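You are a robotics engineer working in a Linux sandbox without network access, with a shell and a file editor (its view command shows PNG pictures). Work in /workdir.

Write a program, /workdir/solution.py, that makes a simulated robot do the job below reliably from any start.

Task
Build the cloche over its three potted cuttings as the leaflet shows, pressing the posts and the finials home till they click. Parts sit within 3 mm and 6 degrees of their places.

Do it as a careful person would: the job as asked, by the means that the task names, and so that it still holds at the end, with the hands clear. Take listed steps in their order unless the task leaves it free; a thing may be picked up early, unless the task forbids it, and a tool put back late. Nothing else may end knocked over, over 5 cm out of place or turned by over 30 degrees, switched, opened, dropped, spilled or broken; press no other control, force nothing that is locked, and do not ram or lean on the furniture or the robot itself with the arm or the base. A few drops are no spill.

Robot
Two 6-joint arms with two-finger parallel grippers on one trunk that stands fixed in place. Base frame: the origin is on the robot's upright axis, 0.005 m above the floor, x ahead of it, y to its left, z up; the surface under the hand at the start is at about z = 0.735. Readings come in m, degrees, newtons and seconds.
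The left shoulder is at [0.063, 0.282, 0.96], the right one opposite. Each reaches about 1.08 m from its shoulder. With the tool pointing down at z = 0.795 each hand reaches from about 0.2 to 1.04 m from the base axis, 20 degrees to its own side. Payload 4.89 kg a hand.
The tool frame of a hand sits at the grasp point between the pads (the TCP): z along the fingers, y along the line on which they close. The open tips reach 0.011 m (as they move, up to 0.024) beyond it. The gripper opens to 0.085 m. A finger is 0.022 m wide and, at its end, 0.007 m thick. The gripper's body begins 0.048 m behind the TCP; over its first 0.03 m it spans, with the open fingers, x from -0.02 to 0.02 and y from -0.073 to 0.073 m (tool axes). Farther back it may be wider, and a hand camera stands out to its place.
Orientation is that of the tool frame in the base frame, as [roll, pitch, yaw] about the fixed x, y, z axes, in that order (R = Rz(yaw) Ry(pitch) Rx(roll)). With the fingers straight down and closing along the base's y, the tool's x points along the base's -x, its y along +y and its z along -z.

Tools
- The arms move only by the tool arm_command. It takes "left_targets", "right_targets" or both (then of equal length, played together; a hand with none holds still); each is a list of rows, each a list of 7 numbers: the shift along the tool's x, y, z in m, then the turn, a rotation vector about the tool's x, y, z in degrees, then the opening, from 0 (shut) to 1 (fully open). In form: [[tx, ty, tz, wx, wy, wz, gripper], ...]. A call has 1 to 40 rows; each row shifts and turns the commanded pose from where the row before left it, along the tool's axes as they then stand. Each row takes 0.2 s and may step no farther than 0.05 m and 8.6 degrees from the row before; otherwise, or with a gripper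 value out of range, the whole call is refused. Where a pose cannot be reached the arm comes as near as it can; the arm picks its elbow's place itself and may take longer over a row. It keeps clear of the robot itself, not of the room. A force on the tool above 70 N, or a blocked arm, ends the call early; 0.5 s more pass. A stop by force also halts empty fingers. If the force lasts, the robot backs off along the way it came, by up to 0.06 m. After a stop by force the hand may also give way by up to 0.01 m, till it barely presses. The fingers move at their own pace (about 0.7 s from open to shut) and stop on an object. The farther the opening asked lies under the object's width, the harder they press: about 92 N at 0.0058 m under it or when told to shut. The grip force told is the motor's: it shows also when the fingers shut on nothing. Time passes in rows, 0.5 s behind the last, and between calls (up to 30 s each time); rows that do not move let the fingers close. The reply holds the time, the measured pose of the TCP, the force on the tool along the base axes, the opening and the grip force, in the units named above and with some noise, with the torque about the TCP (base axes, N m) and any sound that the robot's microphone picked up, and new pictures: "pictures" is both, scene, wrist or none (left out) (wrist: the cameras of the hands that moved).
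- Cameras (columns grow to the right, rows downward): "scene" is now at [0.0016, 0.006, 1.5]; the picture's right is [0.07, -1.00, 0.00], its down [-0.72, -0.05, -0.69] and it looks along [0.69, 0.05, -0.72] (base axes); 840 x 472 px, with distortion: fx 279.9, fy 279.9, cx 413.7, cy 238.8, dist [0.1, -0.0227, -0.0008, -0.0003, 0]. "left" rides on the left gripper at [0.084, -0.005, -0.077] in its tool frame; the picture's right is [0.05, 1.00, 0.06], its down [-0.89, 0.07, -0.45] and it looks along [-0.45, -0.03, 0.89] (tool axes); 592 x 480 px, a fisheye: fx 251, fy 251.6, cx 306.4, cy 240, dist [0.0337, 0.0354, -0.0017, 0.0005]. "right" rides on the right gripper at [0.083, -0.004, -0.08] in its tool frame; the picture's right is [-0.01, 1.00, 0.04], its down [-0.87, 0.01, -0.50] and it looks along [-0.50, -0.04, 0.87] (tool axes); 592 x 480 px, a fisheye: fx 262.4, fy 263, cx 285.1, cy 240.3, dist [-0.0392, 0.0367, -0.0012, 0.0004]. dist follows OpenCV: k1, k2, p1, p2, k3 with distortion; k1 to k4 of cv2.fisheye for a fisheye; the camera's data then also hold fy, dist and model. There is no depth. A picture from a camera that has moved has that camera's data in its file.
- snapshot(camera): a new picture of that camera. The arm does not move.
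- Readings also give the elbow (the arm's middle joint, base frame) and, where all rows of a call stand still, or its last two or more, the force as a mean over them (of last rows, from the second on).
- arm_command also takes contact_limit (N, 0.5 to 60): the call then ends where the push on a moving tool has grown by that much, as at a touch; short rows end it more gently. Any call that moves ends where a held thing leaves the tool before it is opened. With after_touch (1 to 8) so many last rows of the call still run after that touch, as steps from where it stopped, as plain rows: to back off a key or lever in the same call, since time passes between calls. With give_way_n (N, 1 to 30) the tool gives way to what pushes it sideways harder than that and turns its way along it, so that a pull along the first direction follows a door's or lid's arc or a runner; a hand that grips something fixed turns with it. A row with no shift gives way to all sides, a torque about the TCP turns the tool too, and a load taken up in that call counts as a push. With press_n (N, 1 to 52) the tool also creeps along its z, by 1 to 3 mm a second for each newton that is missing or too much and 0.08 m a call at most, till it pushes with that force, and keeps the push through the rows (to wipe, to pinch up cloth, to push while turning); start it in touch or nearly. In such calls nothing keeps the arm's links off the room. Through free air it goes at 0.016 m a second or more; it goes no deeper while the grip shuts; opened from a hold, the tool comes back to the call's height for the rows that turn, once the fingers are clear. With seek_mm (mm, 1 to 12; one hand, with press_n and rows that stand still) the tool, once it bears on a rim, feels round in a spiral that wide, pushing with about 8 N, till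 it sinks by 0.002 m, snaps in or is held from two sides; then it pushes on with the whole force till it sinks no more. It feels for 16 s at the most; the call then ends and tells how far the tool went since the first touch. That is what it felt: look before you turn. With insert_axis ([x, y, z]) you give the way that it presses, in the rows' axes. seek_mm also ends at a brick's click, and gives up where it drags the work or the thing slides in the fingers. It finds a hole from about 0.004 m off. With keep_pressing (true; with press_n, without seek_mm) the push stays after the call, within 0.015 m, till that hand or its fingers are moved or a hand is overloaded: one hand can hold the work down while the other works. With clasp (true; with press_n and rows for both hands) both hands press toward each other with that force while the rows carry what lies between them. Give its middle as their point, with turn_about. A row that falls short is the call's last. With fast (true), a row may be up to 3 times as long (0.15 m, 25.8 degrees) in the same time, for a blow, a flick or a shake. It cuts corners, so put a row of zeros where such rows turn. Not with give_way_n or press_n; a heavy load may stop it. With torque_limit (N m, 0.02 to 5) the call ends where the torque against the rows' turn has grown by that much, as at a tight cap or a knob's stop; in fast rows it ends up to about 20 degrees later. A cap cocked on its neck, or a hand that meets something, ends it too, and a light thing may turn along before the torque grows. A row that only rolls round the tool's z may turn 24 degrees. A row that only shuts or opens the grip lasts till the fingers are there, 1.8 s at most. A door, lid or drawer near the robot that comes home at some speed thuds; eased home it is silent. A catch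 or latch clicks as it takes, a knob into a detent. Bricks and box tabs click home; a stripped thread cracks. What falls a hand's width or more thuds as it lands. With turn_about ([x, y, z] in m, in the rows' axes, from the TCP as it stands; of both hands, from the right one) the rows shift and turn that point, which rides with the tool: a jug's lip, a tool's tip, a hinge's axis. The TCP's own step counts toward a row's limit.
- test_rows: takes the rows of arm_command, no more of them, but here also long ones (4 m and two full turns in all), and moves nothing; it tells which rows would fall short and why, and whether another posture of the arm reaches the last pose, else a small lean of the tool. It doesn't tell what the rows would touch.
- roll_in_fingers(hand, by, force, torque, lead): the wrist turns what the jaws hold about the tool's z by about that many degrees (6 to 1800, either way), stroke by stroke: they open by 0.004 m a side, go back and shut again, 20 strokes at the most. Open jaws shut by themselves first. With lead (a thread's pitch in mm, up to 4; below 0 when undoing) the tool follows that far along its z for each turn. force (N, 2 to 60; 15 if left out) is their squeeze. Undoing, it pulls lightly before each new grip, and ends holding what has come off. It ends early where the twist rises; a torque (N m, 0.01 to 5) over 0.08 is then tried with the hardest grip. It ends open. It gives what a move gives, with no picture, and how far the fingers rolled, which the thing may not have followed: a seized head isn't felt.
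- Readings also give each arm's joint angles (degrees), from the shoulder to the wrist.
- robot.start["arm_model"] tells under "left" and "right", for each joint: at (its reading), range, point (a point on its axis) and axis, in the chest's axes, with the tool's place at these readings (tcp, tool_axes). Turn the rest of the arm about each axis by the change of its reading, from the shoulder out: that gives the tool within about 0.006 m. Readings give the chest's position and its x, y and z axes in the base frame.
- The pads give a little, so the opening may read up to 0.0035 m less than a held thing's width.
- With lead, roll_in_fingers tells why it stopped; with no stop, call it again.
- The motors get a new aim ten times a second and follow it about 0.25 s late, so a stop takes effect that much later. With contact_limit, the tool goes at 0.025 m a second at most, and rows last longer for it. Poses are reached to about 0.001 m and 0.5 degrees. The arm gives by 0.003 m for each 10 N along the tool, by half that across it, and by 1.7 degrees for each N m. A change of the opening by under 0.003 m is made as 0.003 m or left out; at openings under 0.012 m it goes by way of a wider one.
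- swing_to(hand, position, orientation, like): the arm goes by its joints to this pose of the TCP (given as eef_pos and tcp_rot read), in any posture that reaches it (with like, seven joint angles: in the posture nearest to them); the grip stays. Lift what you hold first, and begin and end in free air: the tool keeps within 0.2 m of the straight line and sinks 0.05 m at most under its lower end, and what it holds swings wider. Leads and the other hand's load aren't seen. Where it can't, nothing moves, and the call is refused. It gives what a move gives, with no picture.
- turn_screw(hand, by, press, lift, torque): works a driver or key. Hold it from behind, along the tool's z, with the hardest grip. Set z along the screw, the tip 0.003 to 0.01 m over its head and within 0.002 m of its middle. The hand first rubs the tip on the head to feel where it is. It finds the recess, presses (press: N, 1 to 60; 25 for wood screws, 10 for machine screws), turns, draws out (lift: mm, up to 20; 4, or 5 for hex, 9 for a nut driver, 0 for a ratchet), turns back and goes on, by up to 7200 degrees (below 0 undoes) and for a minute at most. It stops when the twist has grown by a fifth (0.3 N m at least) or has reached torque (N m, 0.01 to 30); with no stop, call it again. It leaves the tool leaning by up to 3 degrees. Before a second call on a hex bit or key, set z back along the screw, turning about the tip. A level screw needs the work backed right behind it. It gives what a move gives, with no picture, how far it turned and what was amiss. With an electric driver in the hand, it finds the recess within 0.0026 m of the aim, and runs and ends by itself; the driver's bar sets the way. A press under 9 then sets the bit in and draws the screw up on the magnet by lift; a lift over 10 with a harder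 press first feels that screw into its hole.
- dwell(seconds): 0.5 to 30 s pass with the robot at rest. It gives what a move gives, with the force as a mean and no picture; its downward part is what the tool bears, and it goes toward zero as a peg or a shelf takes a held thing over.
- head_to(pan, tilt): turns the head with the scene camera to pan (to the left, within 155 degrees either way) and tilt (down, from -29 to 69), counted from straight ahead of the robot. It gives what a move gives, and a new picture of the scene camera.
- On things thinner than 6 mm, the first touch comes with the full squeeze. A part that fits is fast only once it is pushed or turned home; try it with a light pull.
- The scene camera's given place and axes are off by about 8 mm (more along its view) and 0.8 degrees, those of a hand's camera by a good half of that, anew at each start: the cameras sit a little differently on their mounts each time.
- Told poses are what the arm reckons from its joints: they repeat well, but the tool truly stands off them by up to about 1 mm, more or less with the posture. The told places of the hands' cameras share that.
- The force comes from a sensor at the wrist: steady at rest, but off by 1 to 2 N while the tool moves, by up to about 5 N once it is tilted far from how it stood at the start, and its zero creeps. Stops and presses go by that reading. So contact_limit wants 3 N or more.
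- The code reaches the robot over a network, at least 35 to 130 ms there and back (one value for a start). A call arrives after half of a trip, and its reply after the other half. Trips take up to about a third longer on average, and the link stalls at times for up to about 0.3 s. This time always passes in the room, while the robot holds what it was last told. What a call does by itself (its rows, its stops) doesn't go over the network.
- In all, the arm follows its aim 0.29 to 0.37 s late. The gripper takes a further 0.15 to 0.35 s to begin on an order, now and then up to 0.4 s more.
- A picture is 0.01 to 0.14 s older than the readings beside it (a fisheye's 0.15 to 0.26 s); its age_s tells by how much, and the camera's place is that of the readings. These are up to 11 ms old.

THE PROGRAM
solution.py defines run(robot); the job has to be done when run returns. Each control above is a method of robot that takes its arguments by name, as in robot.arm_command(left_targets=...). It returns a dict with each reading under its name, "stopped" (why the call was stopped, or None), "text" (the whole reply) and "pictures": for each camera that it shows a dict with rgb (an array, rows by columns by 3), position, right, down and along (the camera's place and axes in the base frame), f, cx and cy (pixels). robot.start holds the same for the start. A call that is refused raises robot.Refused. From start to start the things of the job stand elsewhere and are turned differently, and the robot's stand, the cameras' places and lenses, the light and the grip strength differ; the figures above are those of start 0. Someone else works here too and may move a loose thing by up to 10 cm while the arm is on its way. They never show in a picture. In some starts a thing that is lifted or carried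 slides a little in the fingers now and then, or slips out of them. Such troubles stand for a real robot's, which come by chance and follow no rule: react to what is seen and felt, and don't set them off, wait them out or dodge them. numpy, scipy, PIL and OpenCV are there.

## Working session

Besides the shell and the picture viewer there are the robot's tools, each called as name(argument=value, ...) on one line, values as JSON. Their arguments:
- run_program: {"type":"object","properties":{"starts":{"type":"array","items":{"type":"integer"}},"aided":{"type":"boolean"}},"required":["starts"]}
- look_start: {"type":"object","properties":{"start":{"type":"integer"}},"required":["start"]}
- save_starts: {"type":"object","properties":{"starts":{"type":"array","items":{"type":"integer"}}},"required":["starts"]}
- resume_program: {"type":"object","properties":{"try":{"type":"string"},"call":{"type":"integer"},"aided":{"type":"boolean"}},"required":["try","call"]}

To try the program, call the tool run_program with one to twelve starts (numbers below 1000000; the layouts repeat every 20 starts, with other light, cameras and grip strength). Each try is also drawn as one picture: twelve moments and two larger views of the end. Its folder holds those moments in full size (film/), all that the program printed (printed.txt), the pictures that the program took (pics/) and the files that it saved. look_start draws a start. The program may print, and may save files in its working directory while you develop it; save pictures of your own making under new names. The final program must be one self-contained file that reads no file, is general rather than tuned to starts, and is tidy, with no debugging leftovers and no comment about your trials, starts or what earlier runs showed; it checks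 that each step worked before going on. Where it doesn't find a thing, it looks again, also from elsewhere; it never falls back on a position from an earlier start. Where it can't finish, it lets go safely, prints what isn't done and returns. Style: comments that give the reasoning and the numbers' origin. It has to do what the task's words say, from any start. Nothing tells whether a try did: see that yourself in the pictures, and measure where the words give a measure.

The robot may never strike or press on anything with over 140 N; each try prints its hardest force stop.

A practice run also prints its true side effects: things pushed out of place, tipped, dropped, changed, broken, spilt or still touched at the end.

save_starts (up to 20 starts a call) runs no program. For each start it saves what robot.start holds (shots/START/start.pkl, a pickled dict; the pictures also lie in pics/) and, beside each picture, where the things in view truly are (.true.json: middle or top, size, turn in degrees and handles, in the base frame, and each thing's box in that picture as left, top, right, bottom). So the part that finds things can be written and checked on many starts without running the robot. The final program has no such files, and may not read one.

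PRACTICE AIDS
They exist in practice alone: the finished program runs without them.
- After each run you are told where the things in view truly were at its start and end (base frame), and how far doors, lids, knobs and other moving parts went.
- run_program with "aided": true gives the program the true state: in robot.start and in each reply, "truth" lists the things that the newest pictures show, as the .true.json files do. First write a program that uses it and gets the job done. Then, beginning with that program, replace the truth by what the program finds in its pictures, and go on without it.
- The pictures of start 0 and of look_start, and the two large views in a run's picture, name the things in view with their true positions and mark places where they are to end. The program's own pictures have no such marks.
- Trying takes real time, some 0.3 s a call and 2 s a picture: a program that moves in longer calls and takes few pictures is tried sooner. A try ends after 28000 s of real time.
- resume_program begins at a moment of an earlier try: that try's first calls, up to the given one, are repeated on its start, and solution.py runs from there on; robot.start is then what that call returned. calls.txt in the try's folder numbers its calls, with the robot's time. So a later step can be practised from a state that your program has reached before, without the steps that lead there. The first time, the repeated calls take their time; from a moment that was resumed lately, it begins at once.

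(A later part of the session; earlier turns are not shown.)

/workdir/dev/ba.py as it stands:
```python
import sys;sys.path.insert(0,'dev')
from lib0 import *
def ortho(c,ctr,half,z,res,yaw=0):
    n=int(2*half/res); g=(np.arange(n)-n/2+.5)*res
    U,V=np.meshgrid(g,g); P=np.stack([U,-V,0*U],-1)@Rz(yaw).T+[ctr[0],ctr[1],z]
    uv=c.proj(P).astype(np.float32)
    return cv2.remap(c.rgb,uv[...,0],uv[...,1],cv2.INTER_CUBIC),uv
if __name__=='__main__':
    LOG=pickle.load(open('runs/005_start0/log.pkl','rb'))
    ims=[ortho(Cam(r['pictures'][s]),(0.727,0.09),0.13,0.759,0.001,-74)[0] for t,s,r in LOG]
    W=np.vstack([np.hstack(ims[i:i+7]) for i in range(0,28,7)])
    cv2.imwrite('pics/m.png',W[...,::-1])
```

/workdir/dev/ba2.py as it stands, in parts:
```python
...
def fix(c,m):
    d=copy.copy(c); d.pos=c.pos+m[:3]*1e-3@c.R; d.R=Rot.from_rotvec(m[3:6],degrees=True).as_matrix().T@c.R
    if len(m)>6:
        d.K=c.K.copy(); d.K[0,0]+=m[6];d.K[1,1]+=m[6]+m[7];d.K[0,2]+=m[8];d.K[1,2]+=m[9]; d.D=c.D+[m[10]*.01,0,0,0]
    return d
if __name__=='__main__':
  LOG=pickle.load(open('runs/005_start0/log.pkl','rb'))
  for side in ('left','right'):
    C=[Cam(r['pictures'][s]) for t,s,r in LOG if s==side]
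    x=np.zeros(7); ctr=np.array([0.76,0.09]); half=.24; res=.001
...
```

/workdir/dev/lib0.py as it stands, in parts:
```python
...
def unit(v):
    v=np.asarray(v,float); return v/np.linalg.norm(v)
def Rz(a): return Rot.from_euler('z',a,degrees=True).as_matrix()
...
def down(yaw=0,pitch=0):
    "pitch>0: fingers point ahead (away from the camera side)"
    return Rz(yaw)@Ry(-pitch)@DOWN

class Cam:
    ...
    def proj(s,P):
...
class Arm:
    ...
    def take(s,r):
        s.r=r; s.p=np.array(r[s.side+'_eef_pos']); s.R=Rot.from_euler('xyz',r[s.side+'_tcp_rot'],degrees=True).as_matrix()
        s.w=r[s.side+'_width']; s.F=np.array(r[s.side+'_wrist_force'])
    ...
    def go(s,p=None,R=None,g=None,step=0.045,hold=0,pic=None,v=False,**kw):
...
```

View /workdir/pics/m.png

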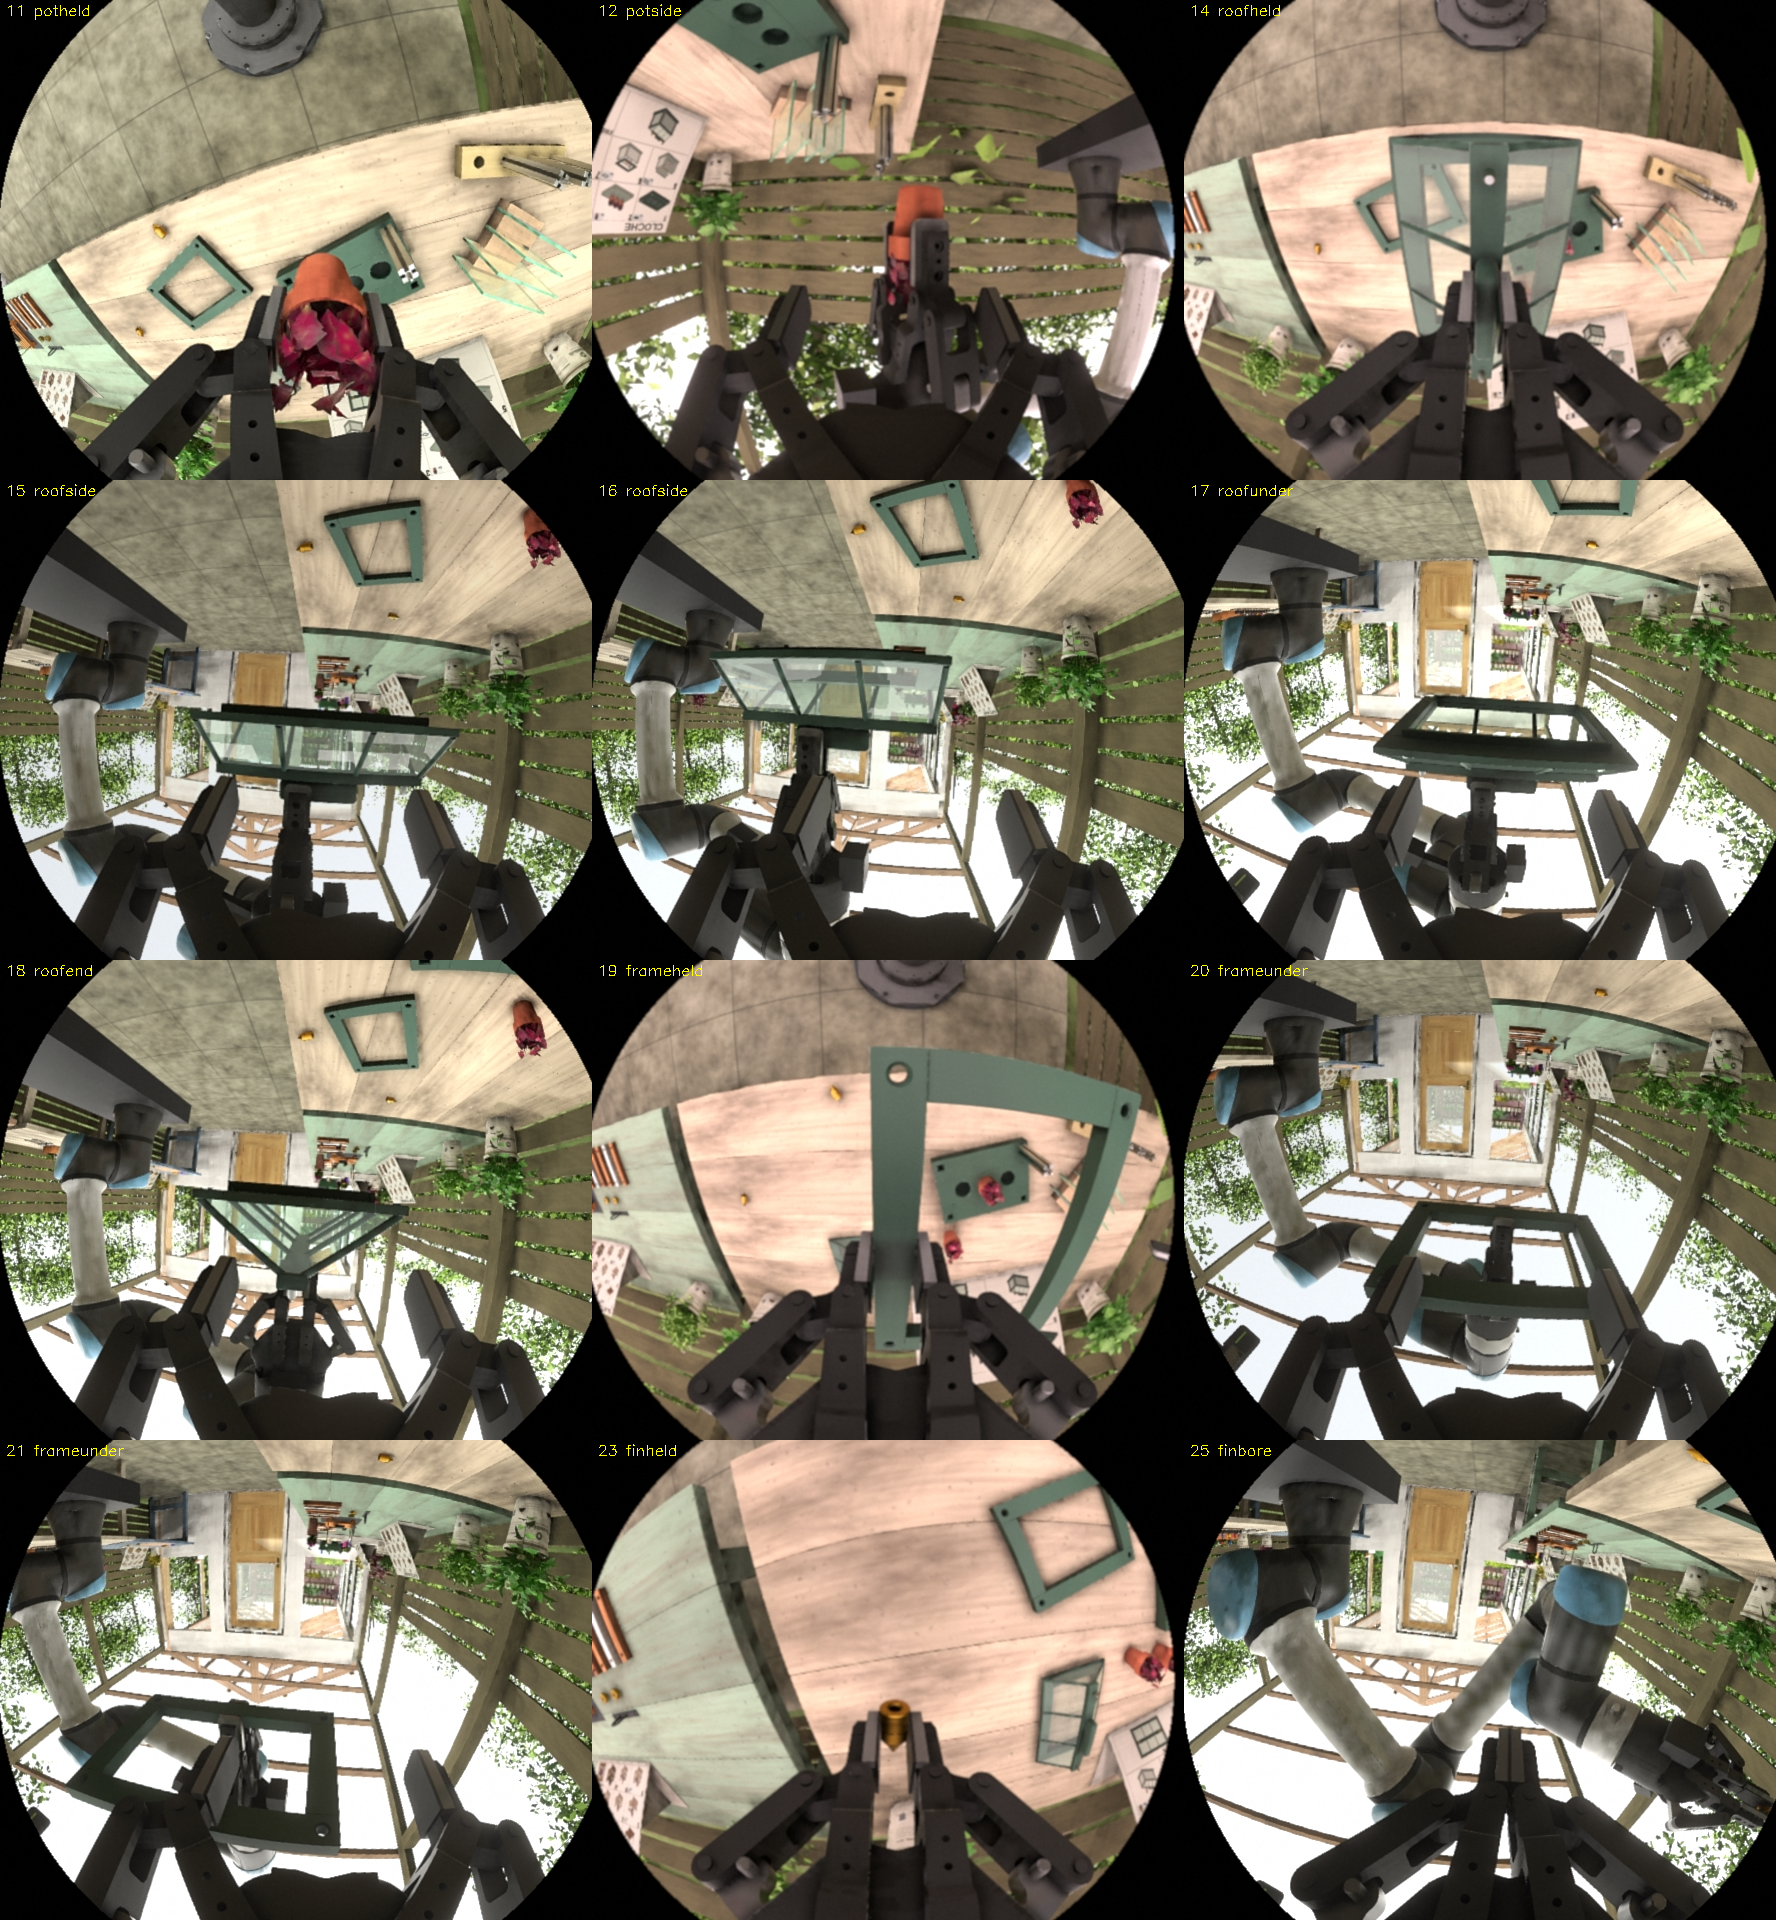

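```bash
cd /workdir; cat > dev/meas.py <<'E'
import sys,json;sys.path.insert(0,'dev')
from ba2 import *
CAL={'left':np.array([-2.26,-1.193,-0.585,0.594,-0.15,0.045]),'right':np.array([1.485,-1.502,-5.906,0.35,0.039,-0.029])}
LOG=pickle.load(open('runs/006_start0/log.pkl','rb'))
def lc(i): t,s,r=LOG[i]; return fix(Cam(r['pictures'][s]),CAL[s])
def fc(n,run='003_start0'):
    p=json.load(open(f'runs/{run}/pics/{n}.json'));p['rgb']=cv2.imread(f'runs/{run}/pics/{n}.png')[...,::-1].copy(); return fix(Cam(p),CAL[n.split('_')[1]])
def tool(i,s): r=LOG[i][2]; return np.array(r[s+'_eef_pos']),Rot.from_euler('xyz',r[s+'_tcp_rot'],degrees=True).as_matrix()
def plane(c,o,ex,ey,half,tick,n=440):
    g=(np.arange(n)-n/2)*2*half/n*1e-3;U,V=np.meshgrid(g,-g)
    uv=c.proj(np.array(o)+U[...,None]*np.array(ex)+V[...,None]*np.array(ey)).astype(np.float32)
    im=cv2.remap(c.rgb,uv[...,0],uv[...,1],cv2.INTER_CUBIC)[...,::-1].copy()
    ks=np.arange(-(half//tick),half//tick+1)*tick
    for a in ks:
        for b in ks: cv2.circle(im,(int(round(n/2+a*n/2/half)),int(round(n/2+b*n/2/half))),2 if a==b==0 else 1,(255,0,0),-1)
    cv2.putText(im,f'{tick}mm',(3,14),0,.5,(0,0,255));return im
def save(ims,cols=4):
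    while len(ims)%cols: ims.append(ims[0]*0)
    cv2.imwrite('pics/m.png',np.vstack([np.hstack(ims[i:i+cols]) for i in range(0,len(ims),cols)]))
def hz(c,o,yaw,half,tick): return plane(c,o,Rz(yaw)[:,0],Rz(yaw)[:,1],half,tick)
if __name__=='__main__':
    Z=np.array([0,0,1.]);ims=[hz(lc(0),[0.582,0.304,0.8625],105,15,5)]
    p,R=tool(5,'left');ims.append(plane(lc(5),p+R@[-.005,0,.1],R[:,1],-R[:,2],15,5))
    S=np.array([0.726,0.09,0.7585])+Rz(-74)@[-0.084,0.056,0];ims.append(hz(lc(9),S,-74,20,5))
    p,R=tool(19,'right');ims.append(plane(lc(19),p+R@[.084,0,.0105],R[:,1],R[:,0],20,5))
    ims.append(hz(fc('021_right'),[0.557,-0.197,0.742],-154,20,5))
    ims.append(hz(fc('017_left'),[0.734,0.355,0.843],55,90,10))
    p,R=tool(23,'right');ims.append(plane(lc(23),p+R@[.0145,0,.019],R[:,1],R[:,2],15,5))
    p,R=tool(12,'left');ims.append(plane(lc(12),p,[1,0,0],Z,60,10))
    ims.append(hz(fc('024_right'),[0.952,-0.165,0.745],8,100,10));ims.append(hz(fc('024_right'),[0.952,-0.165,0.792],8,100,10))
    p,R=tool(16,'right');ims.append(plane(lc(16),p+R@[-.017,0,0.04],-R[:,0],-R[:,2],100,10))
    p,R=tool(18,'right');ims.append(plane(lc(18),p+R@[-.017-.0875,0,0.04],R[:,1],-R[:,2],70,10))
    save(ims)
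E
python3 dev/meas.py
```

```text
Traceback (most recent call last):
  File "/workdir/dev/meas.py", line 23, in <module>
    p,R=tool(5,'left');ims.append(plane(lc(5),p+R@[-.005,0,.1],R[:,1],-R[:,2],15,5))
        ~~~~^^^^^^^^^^
  File "/workdir/dev/meas.py", line 8, in tool
    def tool(i,s): r=LOG[i][2]; return np.array(r[s+'_eef_pos']),Rot.from_euler('xyz',r[s+'_tcp_rot'],degrees=True).as_matrix()
                                                ~^^^^^^^^^^^^^^
KeyError: 'left_eef_pos'
```

View /workdir/pics/m.png

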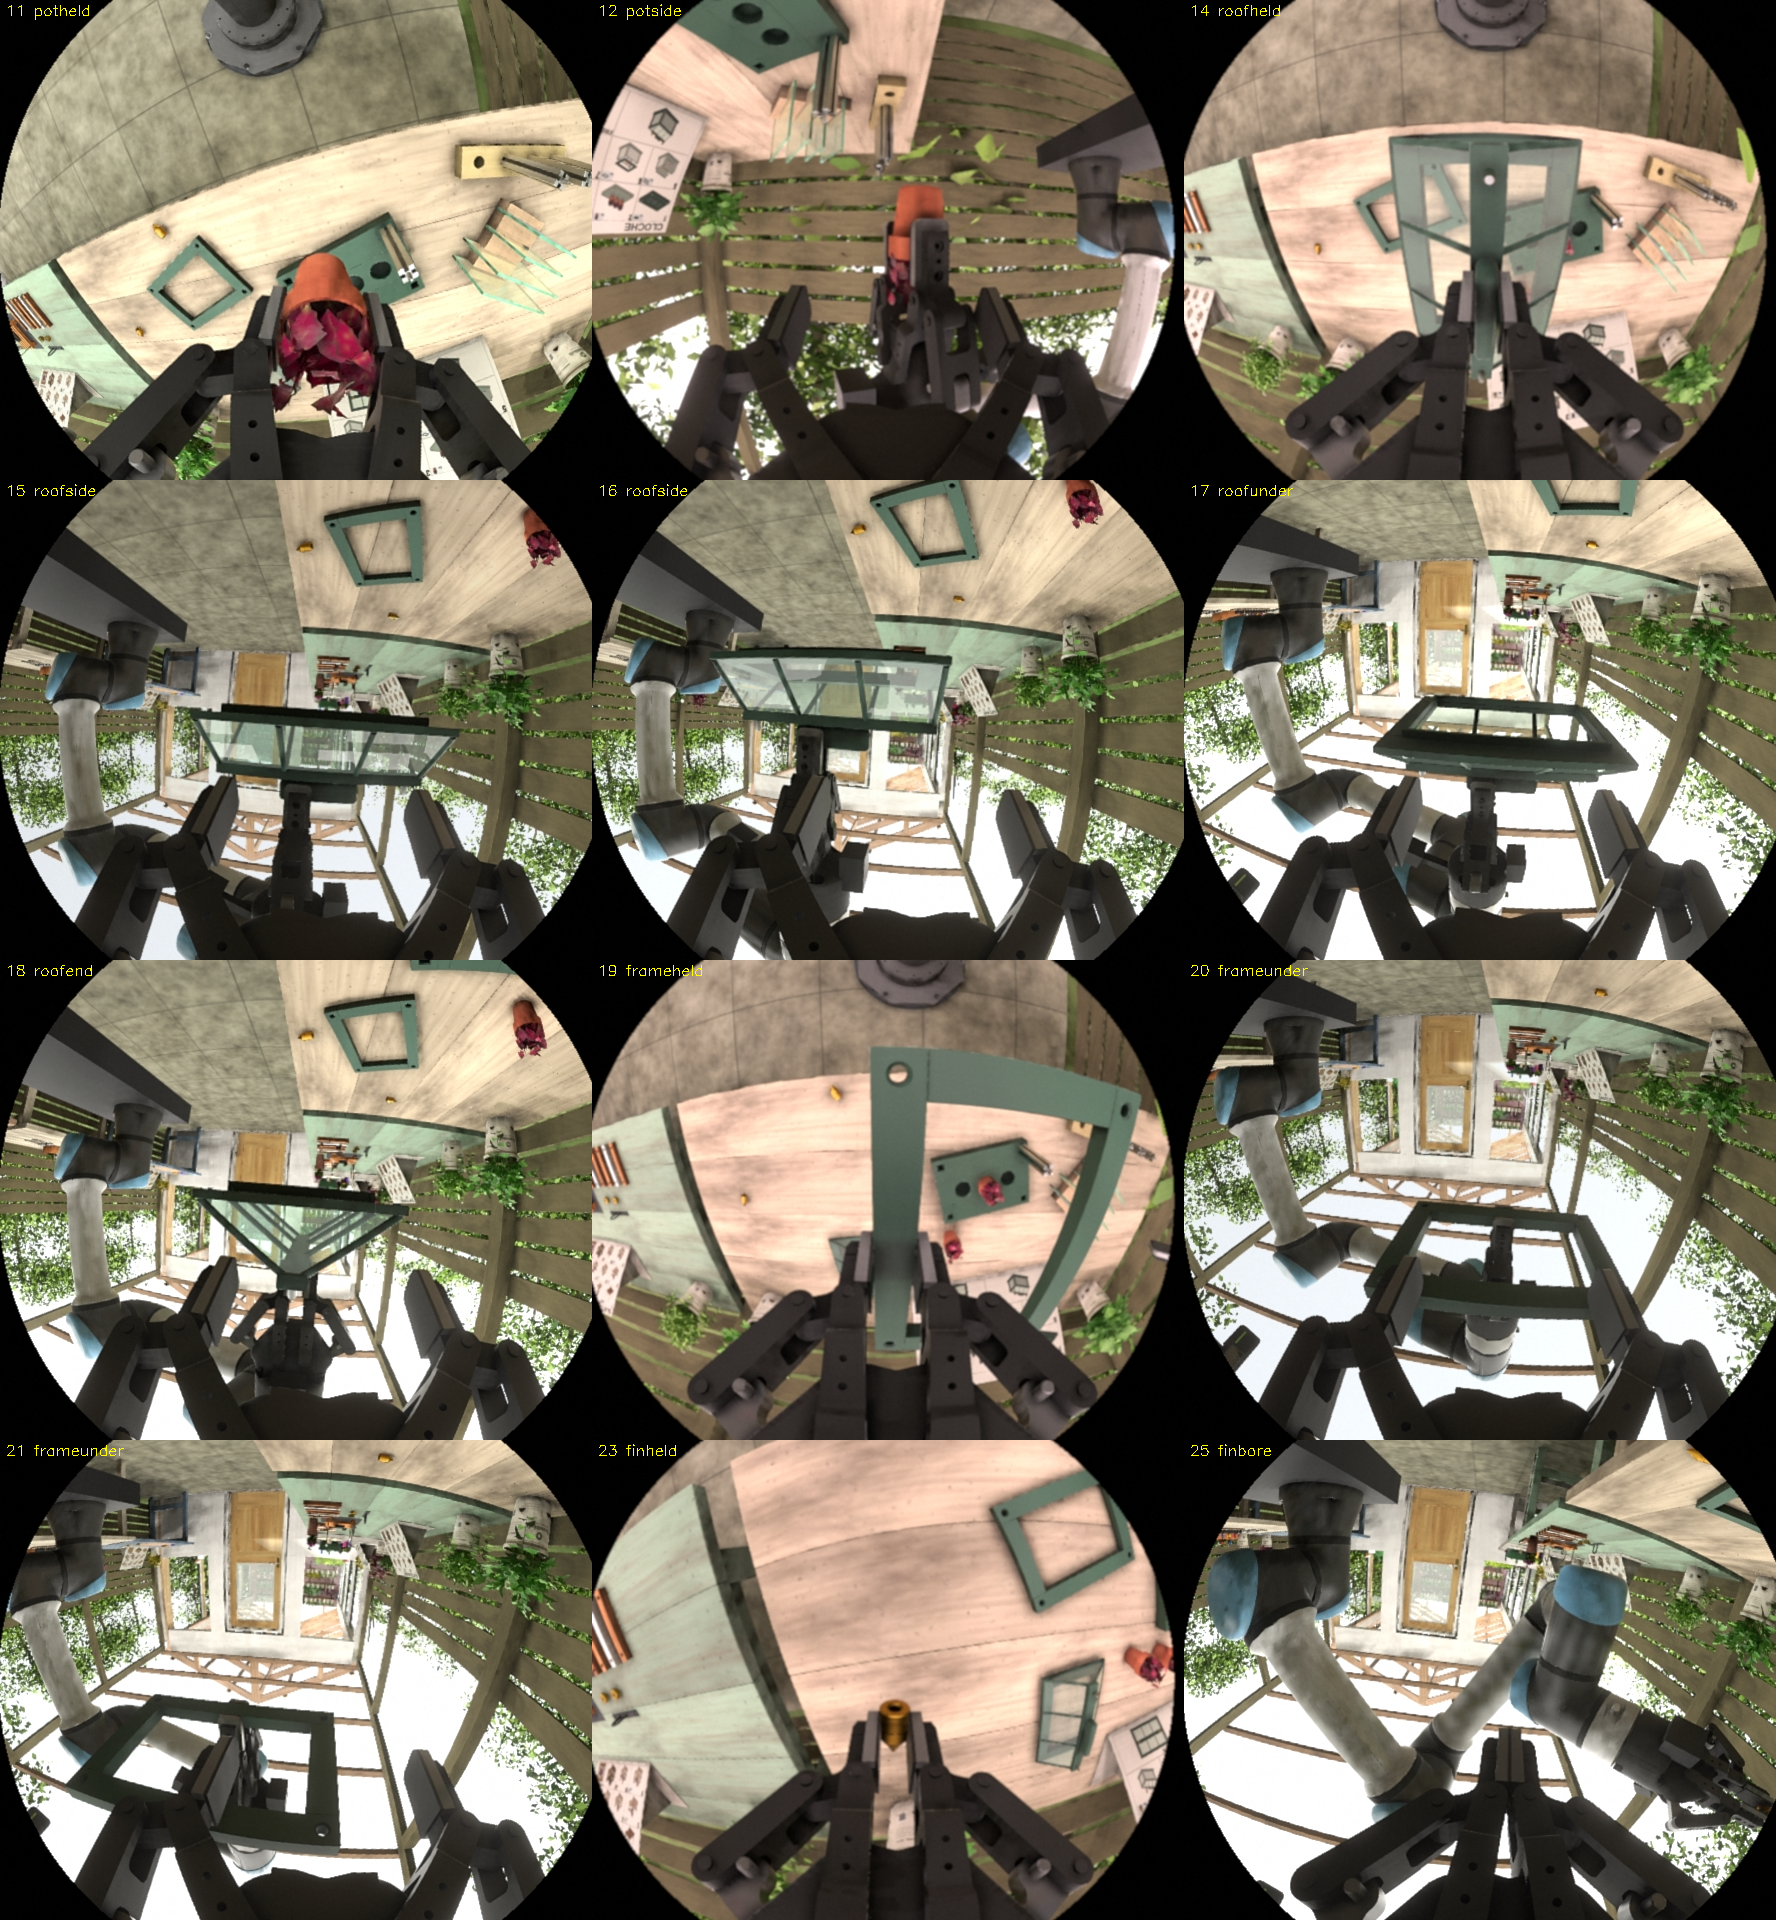

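```bash
cd /workdir; rm pics/m.png; python3 - <<'E'
s=open('dev/meas.py').read()
a=s.index('def tool');b=s.index('def plane')
s=s[:a]+'''def tool(i,s):
    if LOG[i][1]==s:
        d=pickle.load(open('shots/0/start.pkl','rb'));c0=Cam(d['pictures'][s]);R0=Rot.from_euler('xyz',d[s+'_tcp_rot'],degrees=True).as_matrix()
        c=Cam(LOG[i][2]['pictures'][s]);D=c.R.T@c0.R;return c.pos+D@(d[s+'_eef_pos']-c0.pos),D@R0
    return {5:(np.array([.65,.0994,1.0508]),down(-45,90)),12:(np.array([0.5676, 0.0845, 0.9958]),down(-20)),16:(np.array([0.5831, -0.0536, 1.1033]),down(0)),18:(np.array([0.5831, -0.0536, 1.1033]),down(90))}[i]
'''+s[b:]
open('dev/meas.py','w').write(s)
E
python3 dev/meas.py
```

```text
(no output)
```

View /workdir/pics/m.png

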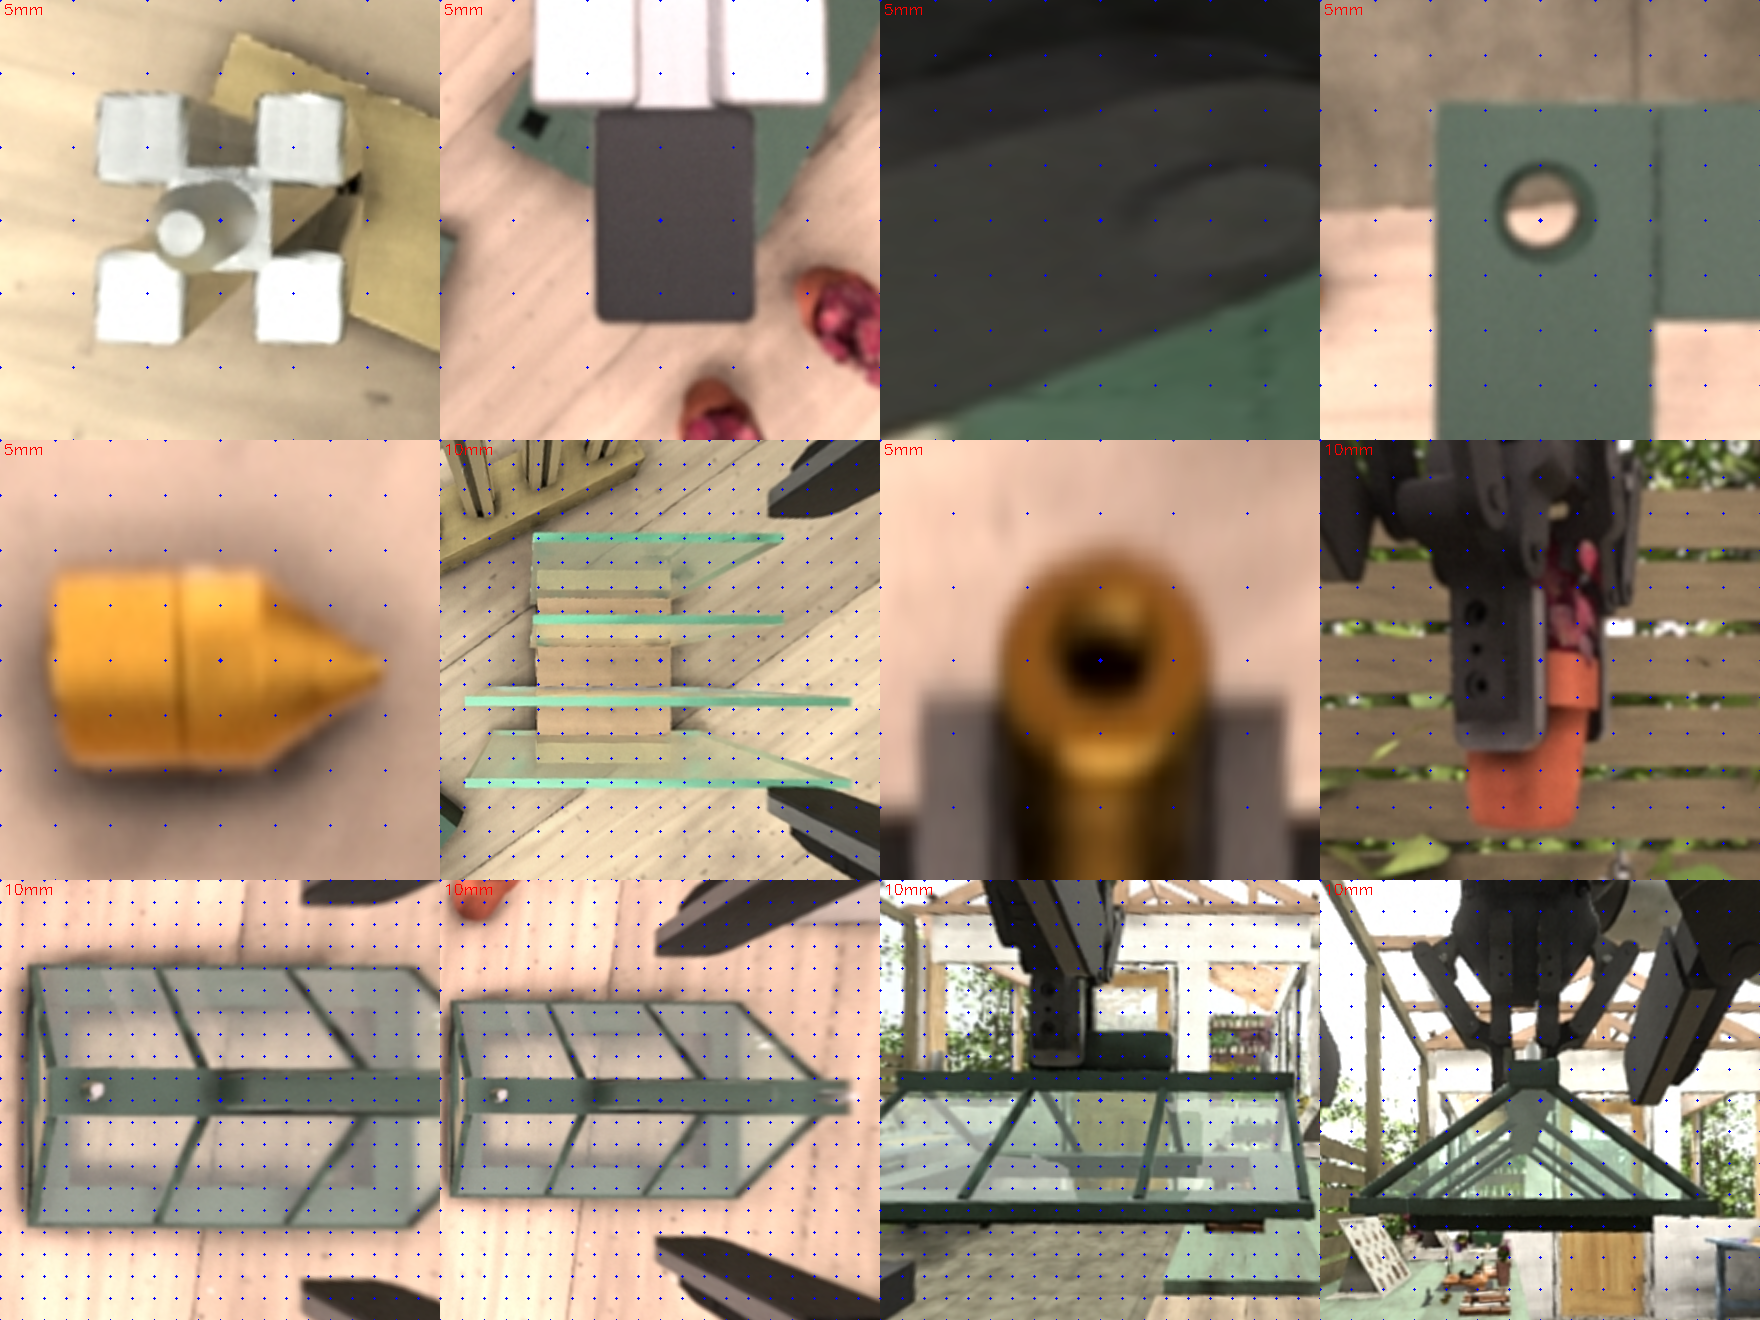

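```bash
cd /workdir; cat > dev/reach.py <<'E'
import sys,json;sys.path.insert(0,'dev')
from lib0 import *
def truth(s):
    T={}
    for c in ('scene','left','right'):
        for t in json.load(open(f'shots/{s}/pics/000_{c}.true.json'))['things']: T[tuple(t['centre'])]=t
    return list(T.values())
Z=np.array([0,0,1.])
def ext(sg,p,z):
    S=np.array([.06,.42*sg,.96]);W=p-.242*z-S;az=np.arctan2(W[1],W[0])+sg*np.arcsin(.134/np.hypot(*W[:2]))
    f=np.array([np.cos(az),np.sin(az),0]);n=np.array([-f[1],f[0],0]);a=unit(np.cross(z,n));P=W-.1*a
    return np.hypot(P@f,P[2])
def mintilt(sg,p,yaws,hs):
    for t in range(0,65,5):
        for y in yaws:
            z=Rz(y)@[np.sin(np.radians(t)),0,-np.cos(np.radians(t))]
            if all(ext(sg,np.array([p[0],p[1],h]),z)<.805 for h in hs): return t
    return 99
if __name__=='__main__':
  for s in range(20):
    T=truth(s); g=lambda n:[t for t in T if n in t['name']]
    b=g('base')[0];z0=b['foot_top_z'][0];out=[]
    sp=np.sign(g('pane')[0]['centre'][1]-b['centre'][1]);sr=np.sign(g('roof')[0]['centre'][1]-b['centre'][1])
    o='pick pot %s pane %s roof %s'%(max(min(mintilt(k,t['centre'],range(-90,90,15),[z0+.045,z0+.2]) for k in(1,-1)) for t in g('potted')),[mintilt(sp,t['centre'],[t['yaw'],t['yaw']+180],[z0+.1,z0+.25]) for t in g('pane')],mintilt(sr,g('roof')[0]['centre'],[g('roof')[0]['yaw']+k for k in(0,180)],[z0+.08,z0+.12]))
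    for dx in (0,.04):
        B=np.array(b['centre'])-[dx,0,0];Y=b['yaw'];w=lambda x,y:B+Rz(Y)@[x,y,0]
        o+=' | post %s'%max(mintilt(1,w(x,y),[Y+k for k in(0,90,180,270)],[z0+.12,z0+.16]) for x in(-.085,.085) for y in(-.057,.057))
        o+=' sh %s'%max(mintilt(sp,w(x,0),[Y+90,Y-90],[z0+.25]) for x in(-.085,.085))+' lg %s'%max(mintilt(sp,w(0,y),[Y,Y+180],[z0+.25]) for y in(-.057,.057))
        o+=' roof %s'%mintilt(sr,B,[Y,Y+180],[z0+.24])
    print(s,o)
E
python3 dev/reach.py
```

```text
0 pick pot 5 pane [0, 0, 0, 0] roof 10 | post 0 sh 0 lg 0 roof 0 | post 0 sh 0 lg 0 roof 0
1 pick pot 0 pane [0, 0, 0, 0] roof 0 | post 0 sh 0 lg 0 roof 0 | post 0 sh 0 lg 0 roof 0
2 pick pot 0 pane [0, 0, 0, 0] roof 0 | post 0 sh 0 lg 0 roof 0 | post 0 sh 0 lg 0 roof 0
3 pick pot 0 pane [0, 0, 0, 0] roof 0 | post 0 sh 0 lg 0 roof 0 | post 0 sh 0 lg 0 roof 0
4 pick pot 0 pane [0, 0, 0, 0] roof 0 | post 30 sh 99 lg 5 roof 5 | post 20 sh 30 lg 0 roof 0
5 pick pot 0 pane [0, 0, 0, 0] roof 0 | post 0 sh 0 lg 0 roof 0 | post 0 sh 0 lg 0 roof 0
6 pick pot 0 pane [0, 0, 0, 0] roof 0 | post 0 sh 0 lg 0 roof 0 | post 0 sh 0 lg 0 roof 0
7 pick pot 0 pane [0, 0, 0, 0] roof 0 | post 0 sh 0 lg 0 roof 0 | post 0 sh 0 lg 0 roof 0
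8 pick pot 0 pane [0, 0, 0, 0] roof 0 | post 0 sh 0 lg 0 roof 0 | post 0 sh 0 lg 0 roof 0
9 pick pot 0 pane [0, 0, 0, 0] roof 0 | post 25 sh 99 lg 10 roof 0 | post 15 sh 60 lg 5 roof 0
10 pick pot 0 pane [0, 0, 0, 0] roof 0 | post 15 sh 5 lg 5 roof 0 | post 5 sh 0 lg 0 roof 0
11 pick pot 0 pane [0, 0, 0, 0] roof 0 | post 0 sh 20 lg 15 roof 0 | post 0 sh 15 lg 5 roof 0
12 pick pot 0 pane [0, 0, 0, 0] roof 0 | post 0 sh 0 lg 0 roof 0 | post 0 sh 0 lg 0 roof 0
13 pick pot 0 pane [0, 0, 0, 0] roof 0 | post 0 sh 5 lg 0 roof 0 | post 0 sh 0 lg 0 roof 0
14 pick pot 20 pane [0, 0, 0, 0] roof 0 | post 5 sh 0 lg 99 roof 0 | post 0 sh 0 lg 0 roof 0
15 pick pot 0 pane [0, 0, 0, 5] roof 0 | post 40 sh 99 lg 10 roof 10 | post 25 sh 50 lg 0 roof 0
16 pick pot 5 pane [0, 0, 0, 99] roof 0 | post 5 sh 0 lg 0 roof 15 | post 0 sh 0 lg 0 roof 0
17 pick pot 0 pane [0, 0, 0, 0] roof 0 | post 0 sh 0 lg 0 roof 0 | post 0 sh 0 lg 0 roof 0
18 pick pot 0 pane [0, 0, 0, 0] roof 0 | post 10 sh 5 lg 99 roof 5 | post 5 sh 0 lg 10 roof 0
19 pick pot 10 pane [0, 0, 45, 99] roof 0 | post 0 sh 40 lg 20 roof 0 | post 0 sh 25 lg 10 roof 0
```

```bash
cd /workdir; python3 -c "
import sys;sys.path.insert(0,'dev')
from reach import *
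print(ext(-1,np.array([0.9356,-0.1691,0.8186]),-Z))
for s in (15,16,19):
  for t in truth(s):
    if 'long' in t['name']: c=np.array(t['centre']);print(s,c,t['yaw'],[round(ext(np.sign(c[1]),c+Z*h,-Z),3) for h in (.05,.08,.12)])
"; cat > dev/e4.py <<'E'
def sync(a): a.cp,a.cR=a.p.copy(),a.R.copy()
def ex(a,p=None,R=None,**k):
    p=a.cp if p is None else p;R=a.cR if R is None else R
    sync(a);a.go(p,R,**k);sync(a);r=a.go(p,R,hold=1);return r
def pr(tag,a,r): print(tag,r['t'],a.p,r[a.side+'_tcp_rot'],a.F,a.w,[l for l in r['text'].split('\n') if not l.startswith(('t:','left','right','chest','head'))],[k for k in r if 'left' not in k and 'right' not in k and k not in('stopped','text','t','chest position','chest axes','head pan, tilt','pictures')])
def run(robot):
    L=Arm(robot,'left');R=Arm(robot,'right');Z=np.array([0,0,1.])
    r=L.go([0.582,0.304,0.92],down(-75),g=.5);pr('arrive',L,r)
    for i in range(2): r=robot.dwell(seconds=.5);L.take(r);pr('dwell',L,r)
    for d in (.0002,.0002,-.0002,-.0002): r=L.go(L.cp+[d,0,0]);pr('step',L,r)
    B=np.array([0.7265,0.09,0.759])
    ex(L,[0.569,0.085,0.92],down(-20),g=.8);ex(L,[0.569,0.085,0.785]);L.go(g=.037/.085);L.go([0.569,0.085,0.9]);ex(L,B+Z*.14,down(-74));ex(L,B+Z*.06);r=L.go(B+Z*.02,contact_limit=4,step=.002);pr('pot',L,r);L.go(g=.7);L.go(B+Z*.2)
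    for k,(P,yw,sx) in enumerate([([0.582,0.304],-75,-1),([0.589,0.35],-36,1)]):
        ex(L,P+[.92],down(yw),g=.5);ex(L,P+[.85]);L.go(g=0);L.go(P+[1.0])
        S=B+Rz(-74)@[sx*0.0842,-0.056,0]
        L.go(S+Z*.24,down(-74));ex(L,S+Z*.118,down(-74))
        r=L.go(S+Z*.085,contact_limit=5,step=.002);pr('touch',L,r)
        if k==0:
            for i in range(9):
                r=L.go(L.cp-Z*.0015,hold=1);pr('push',L,r)
                if L.F[2]>50:break
            L.go(L.p);pr('back',L,r)
            L.go(g=.5);L.go(L.cp+Z*.15)
        else:
            r=L.go(press_n=50,hold=8);pr('press',L,r)
            r=robot.dwell(seconds=.5);L.take(r);pr('dwell',L,r);sync(L)
            for i in range(4): r=L.go(L.cp+[-.02,0,0],step=.005,hold=2);pr('drag',L,r)
            L.go(g=.5);r=L.go(L.cp+Z*.15,pic='both');print([t for t in r['truth'] if 'post' in t['name']][-2:])
E
cat dev/lib0.py dev/e4.py > solution.py
```

```text
0.8072205715402831
15 [ 0.889 -0.282  0.802] -117.0 [np.float64(0.742), np.float64(0.748), np.float64(0.758)]
15 [ 0.92  -0.298  0.802] 62.0 [np.float64(0.77), np.float64(0.776), np.float64(0.785)]
16 [0.916 0.336 0.791] 93.0 [np.float64(0.76), np.float64(0.765), np.float64(0.774)]
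16 [0.95  0.338 0.791] 93.0 [np.float64(0.793), np.float64(0.798), np.float64(0.807)]
19 [ 0.928 -0.237  0.794] 106.0 [np.float64(0.787), np.float64(0.792), np.float64(0.801)]
19 [ 0.96  -0.228  0.794] 106.0 [np.float64(0.82), np.float64(0.825), np.float64(0.834)]
```

run_program(starts=[0], aided=true)

```text
start 0: the program ran to its end; ended at 90 s after 60 calls; force stops 0; side effects: none; picture: runs/007_start0/film.png
truly, at the start (base frame, m): cloche base middle [0.727, 0.09, 0.747], turned -74.0 degrees; potted coleus cutting middle [0.866, 0.036, 0.776], turned -39.0 degrees; potted coleus cutting middle [0.569, 0.085, 0.776], turned -111.0 degrees; potted coleus cutting middle [0.865, -0.049, 0.776], turned -126.0 degrees; short acrylic pane middle [0.693, 0.383, 0.793], turned 55.0 degrees; short acrylic pane middle [0.72, 0.364, 0.793], turned 55.0 degrees; long acrylic pane middle [0.748, 0.345, 0.793], turned 55.0 degrees; long acrylic pane middle [0.775, 0.326, 0.793], turned 55.0 degrees; cloche top frame middle [0.685, -0.192, 0.742], turned -68.0 degrees; cloche roof middle [0.952, -0.165, 0.773], turned -172.0 degrees; grooved post middle [0.602, 0.443, 0.806], turned 163.0 degrees; grooved post middle [0.596, 0.396, 0.806], turned 167.0 degrees; grooved post middle [0.589, 0.35, 0.806], turned -126.0 degrees; grooved post middle [0.582, 0.304, 0.806], turned 105.0 degrees; brass finial middle [0.557, -0.197, 0.742], turned -154.0 degrees; brass finial middle [0.777, -0.431, 0.742], turned -10.0 degrees
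truly, at the end (base frame, m): cloche base middle [0.664, 0.081, 0.747], turned -84.0 degrees; potted coleus cutting middle [0.866, 0.036, 0.776], turned -39.0 degrees; potted coleus cutting middle [0.664, 0.082, 0.784], turned 171.0 degrees; potted coleus cutting middle [0.865, -0.049, 0.776], turned -126.0 degrees; short acrylic pane middle [0.693, 0.383, 0.793], turned 55.0 degrees; short acrylic pane middle [0.72, 0.364, 0.793], turned 55.0 degrees; long acrylic pane middle [0.748, 0.345, 0.793], turned 55.0 degrees; long acrylic pane middle [0.775, 0.326, 0.793], turned 55.0 degrees; cloche top frame middle [0.685, -0.192, 0.742], turned -68.0 degrees; cloche roof middle [0.952, -0.165, 0.773], turned -172.0 degrees; grooved post middle [0.596, 0.396, 0.806], turned 167.0 degrees; grooved post middle [0.618, -0.008, 0.809], turned -174.0 degrees; grooved post middle [0.6, 0.159, 0.81], turned 96.0 degrees; brass finial middle [0.557, -0.197, 0.742], turned -154.0 degrees; brass finial middle [0.777, -0.431, 0.742], turned -10.0 degrees; pane stand middle [0.734, 0.354, 0.749], turned -125.0 degrees
179.7, -0.1, 106.1] [-0.1  0.2  3.1] 0.0187 [] ['truth']
push 47.1 [0.6505 0.1554 0.8537] [-179.7, -0.2, 106.1] [-0.7  0.5  7.9] 0.0187 [] ['truth']
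push 48.2 [0.6502 0.1554 0.8537] [-179.9, -0.1, 106.1] [-0.3  0.9  9.3] 0.0187 [] ['truth']
push 49.3 [0.6507 0.1553 0.8537] [-179.7, -0.2, 106.1] [-2.   1.  13.9] 0.0187 [] ['truth']
push 50.4 [0.6505 0.1553 0.8537] [-179.9, -0.2, 106.1] [-1.4  1.4 15.8] 0.0187 [] ['truth']
push 51.5 [0.6505 0.1553 0.8536] [-179.9, -0.2, 106.1] [-1.9  1.7 19.9] 0.0187 [] ['truth']
push 52.6 [0.6506 0.1552 0.8536] [-179.9, -0.2, 106.1] [-2.1  1.8 22.5] 0.0187 [] ['truth']
push 53.7 [0.6506 0.1552 0.8536] [-179.8, -0.3, 106.0] [-3.1  2.1 26.9] 0.0187 [] ['truth']
push 54.8 [0.6507 0.1551 0.8536] [-179.8, -0.3, 106.0] [-3.7  2.5 28.9] 0.0187 [] ['truth']
back 54.8 [0.6502 0.1553 0.8538] [-179.8, -0.3, 106.0] [0.  0.7 0.9] 0.0187 [] ['truth']
GO [ 0.6959 -0.0064  0.844 ] {'contact_limit': 5} 
 t: 75.2 | left_eef_pos: [0.6959, -0.0064, 0.8534] | left_tcp_rot: [-179.9, 0.0, 105.9] | left_wrist_force: [0.1, -0.1, 1.6] | left_torque: [0.02, 0.0, 0.01] | left_width: 0.0187 | left_grip_force: 91.8 | left joints allow a turn about the tool's z of: [120.0, -220.0] | stopped in row 15 (left hand): the force on the tool changed by as much as was asked; the commanded pose now lies on the row's line, as far along as the tool got
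touch 75.2 [ 0.6959 -0.0064  0.8534] [-179.9, 0.0, 105.9] [ 0.1 -0.1  1.6] 0.0187 ["stopped in row 15 (left hand): the force on the tool changed by as much as was asked; the commanded pose now lies on the row's line, as far along as the tool got"] ['truth']
press 77.7 [ 0.6957 -0.0063  0.8521] [-180.0, 0.0, 106.0] [-9.6  3.8 49.6] 0.0187 ['heard: snap'] ['heard', 'truth']
dwell 78.8 [ 0.6958 -0.0063  0.8521] [-180.0, 0.1, 106.0] [-10.    3.7  49.8] 0.0187 [] ['truth']
drag 80.9 [ 0.6872 -0.0081  0.8524] [176.7, 0.9, 105.6] [22.7 -5.  41.4] 0.0187 [] ['truth']
drag 83.0 [ 0.6691 -0.0081  0.8526] [175.2, 1.2, 104.7] [27.8 -3.9 39.5] 0.0187 [] ['truth']
drag 85.1 [ 0.6484 -0.007   0.8523] [175.9, 1.1, 104.6] [23.2 -0.7 41.6] 0.0191 [] ['truth']
drag 87.2 [ 0.6303 -0.0069  0.8524] [175.2, 1.1, 104.6] [26.5 -1.2 41.8] 0.0191 [] ['truth']
[{'name': 'grooved post', 'centre': [0.618, -0.008, 0.809], 'size': [0.019, 0.019, 0.129], 'yaw': -174.0, 'tilt': 0, 'foot_top_z': [0.744, 0.873]}, {'name': 'grooved post', 'centre': [0.6, 0.159, 0.81], 'size': [0.019, 0.019, 0.129], 'yaw': 96.0, 'tilt': 0, 'foot_top_z': [0.746, 0.874]}]
```

```bash
cd /workdir; cut -c1-260 runs/007_start0/printed.txt | head -22
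```

```text
arrive 2.7 [0.5825 0.3037 0.9203] [180.0, 0.2, 105.0] [-0.1  0.   0.1] 0.042 [] ['truth']
dwell 3.8 [0.5825 0.3036 0.9205] [180.0, 0.2, 105.1] [0.2 0.3 0.3] 0.042 [] ['truth']
dwell 4.8 [0.5825 0.3036 0.9205] [180.0, 0.2, 105.1] [0.2 0.2 0.2] 0.042 [] ['truth']
step 5.7 [0.5825 0.3036 0.9205] [180.0, 0.2, 105.1] [0.3 0.4 0.1] 0.042 [] ['truth']
step 6.6 [0.5825 0.3036 0.9205] [180.0, 0.2, 105.1] [0.1 0.4 0. ] 0.042 [] ['truth']
step 7.5 [0.5825 0.3036 0.9205] [180.0, 0.2, 105.1] [0.1 0.  0.2] 0.042 [] ['truth']
step 8.4 [0.5825 0.3036 0.9205] [180.0, 0.2, 105.1] [0.1 0.1 0. ] 0.042 [] ['truth']
GO [0.7265 0.09   0.779 ] {'contact_limit': 4} 
 t: 26.0 | left_eef_pos: [0.7272, 0.0901, 0.7928] | left_tcp_rot: [-179.8, 0.0, 106.1] | left_wrist_force: [-0.2, -0.3, 1.0] | left_torque: [0.03, -0.06, 0.0] | left_width: 0.0392 | left_grip_force: 23.1 | left joints allow a turn about the tool's z of: [110.0
pot 26.0 [0.7272 0.0901 0.7928] [-179.8, 0.0, 106.1] [-0.2 -0.3  1. ] 0.0392 ["stopped in row 16 (left hand): the force on the tool changed by as much as was asked; the commanded pose now lies on the row's line, as far along as the tool got"] ['truth']
GO [0.6495 0.1555 0.844 ] {'contact_limit': 5} 
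 t: 44.9 | left_eef_pos: [0.6503, 0.1555, 0.8538] | left_tcp_rot: [-179.7, -0.1, 106.1] | left_wrist_force: [0.0, 0.3, 1.1] | left_torque: [-0.04, -0.05, 0.02] | left_width: 0.0187 | left_grip_force: 91.6 | left joints allow a turn about the tool's z of: [110.
touch 44.9 [0.6503 0.1555 0.8538] [-179.7, -0.1, 106.1] [0.  0.3 1.1] 0.0187 ["stopped in row 14 (left hand): the force on the tool changed by as much as was asked; the commanded pose now lies on the row's line, as far along as the tool got"] ['truth']
push 46.0 [0.6504 0.1555 0.8538] [-179.7, -0.1, 106.1] [-0.1  0.2  3.1] 0.0187 [] ['truth']
push 47.1 [0.6505 0.1554 0.8537] [-179.7, -0.2, 106.1] [-0.7  0.5  7.9] 0.0187 [] ['truth']
push 48.2 [0.6502 0.1554 0.8537] [-179.9, -0.1, 106.1] [-0.3  0.9  9.3] 0.0187 [] ['truth']
push 49.3 [0.6507 0.1553 0.8537] [-179.7, -0.2, 106.1] [-2.   1.  13.9] 0.0187 [] ['truth']
push 50.4 [0.6505 0.1553 0.8537] [-179.9, -0.2, 106.1] [-1.4  1.4 15.8] 0.0187 [] ['truth']
push 51.5 [0.6505 0.1553 0.8536] [-179.9, -0.2, 106.1] [-1.9  1.7 19.9] 0.0187 [] ['truth']
push 52.6 [0.6506 0.1552 0.8536] [-179.9, -0.2, 106.1] [-2.1  1.8 22.5] 0.0187 [] ['truth']
push 53.7 [0.6506 0.1552 0.8536] [-179.8, -0.3, 106.0] [-3.1  2.1 26.9] 0.0187 [] ['truth']
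push 54.8 [0.6507 0.1551 0.8536] [-179.8, -0.3, 106.0] [-3.7  2.5 28.9] 0.0187 [] ['truth']
```

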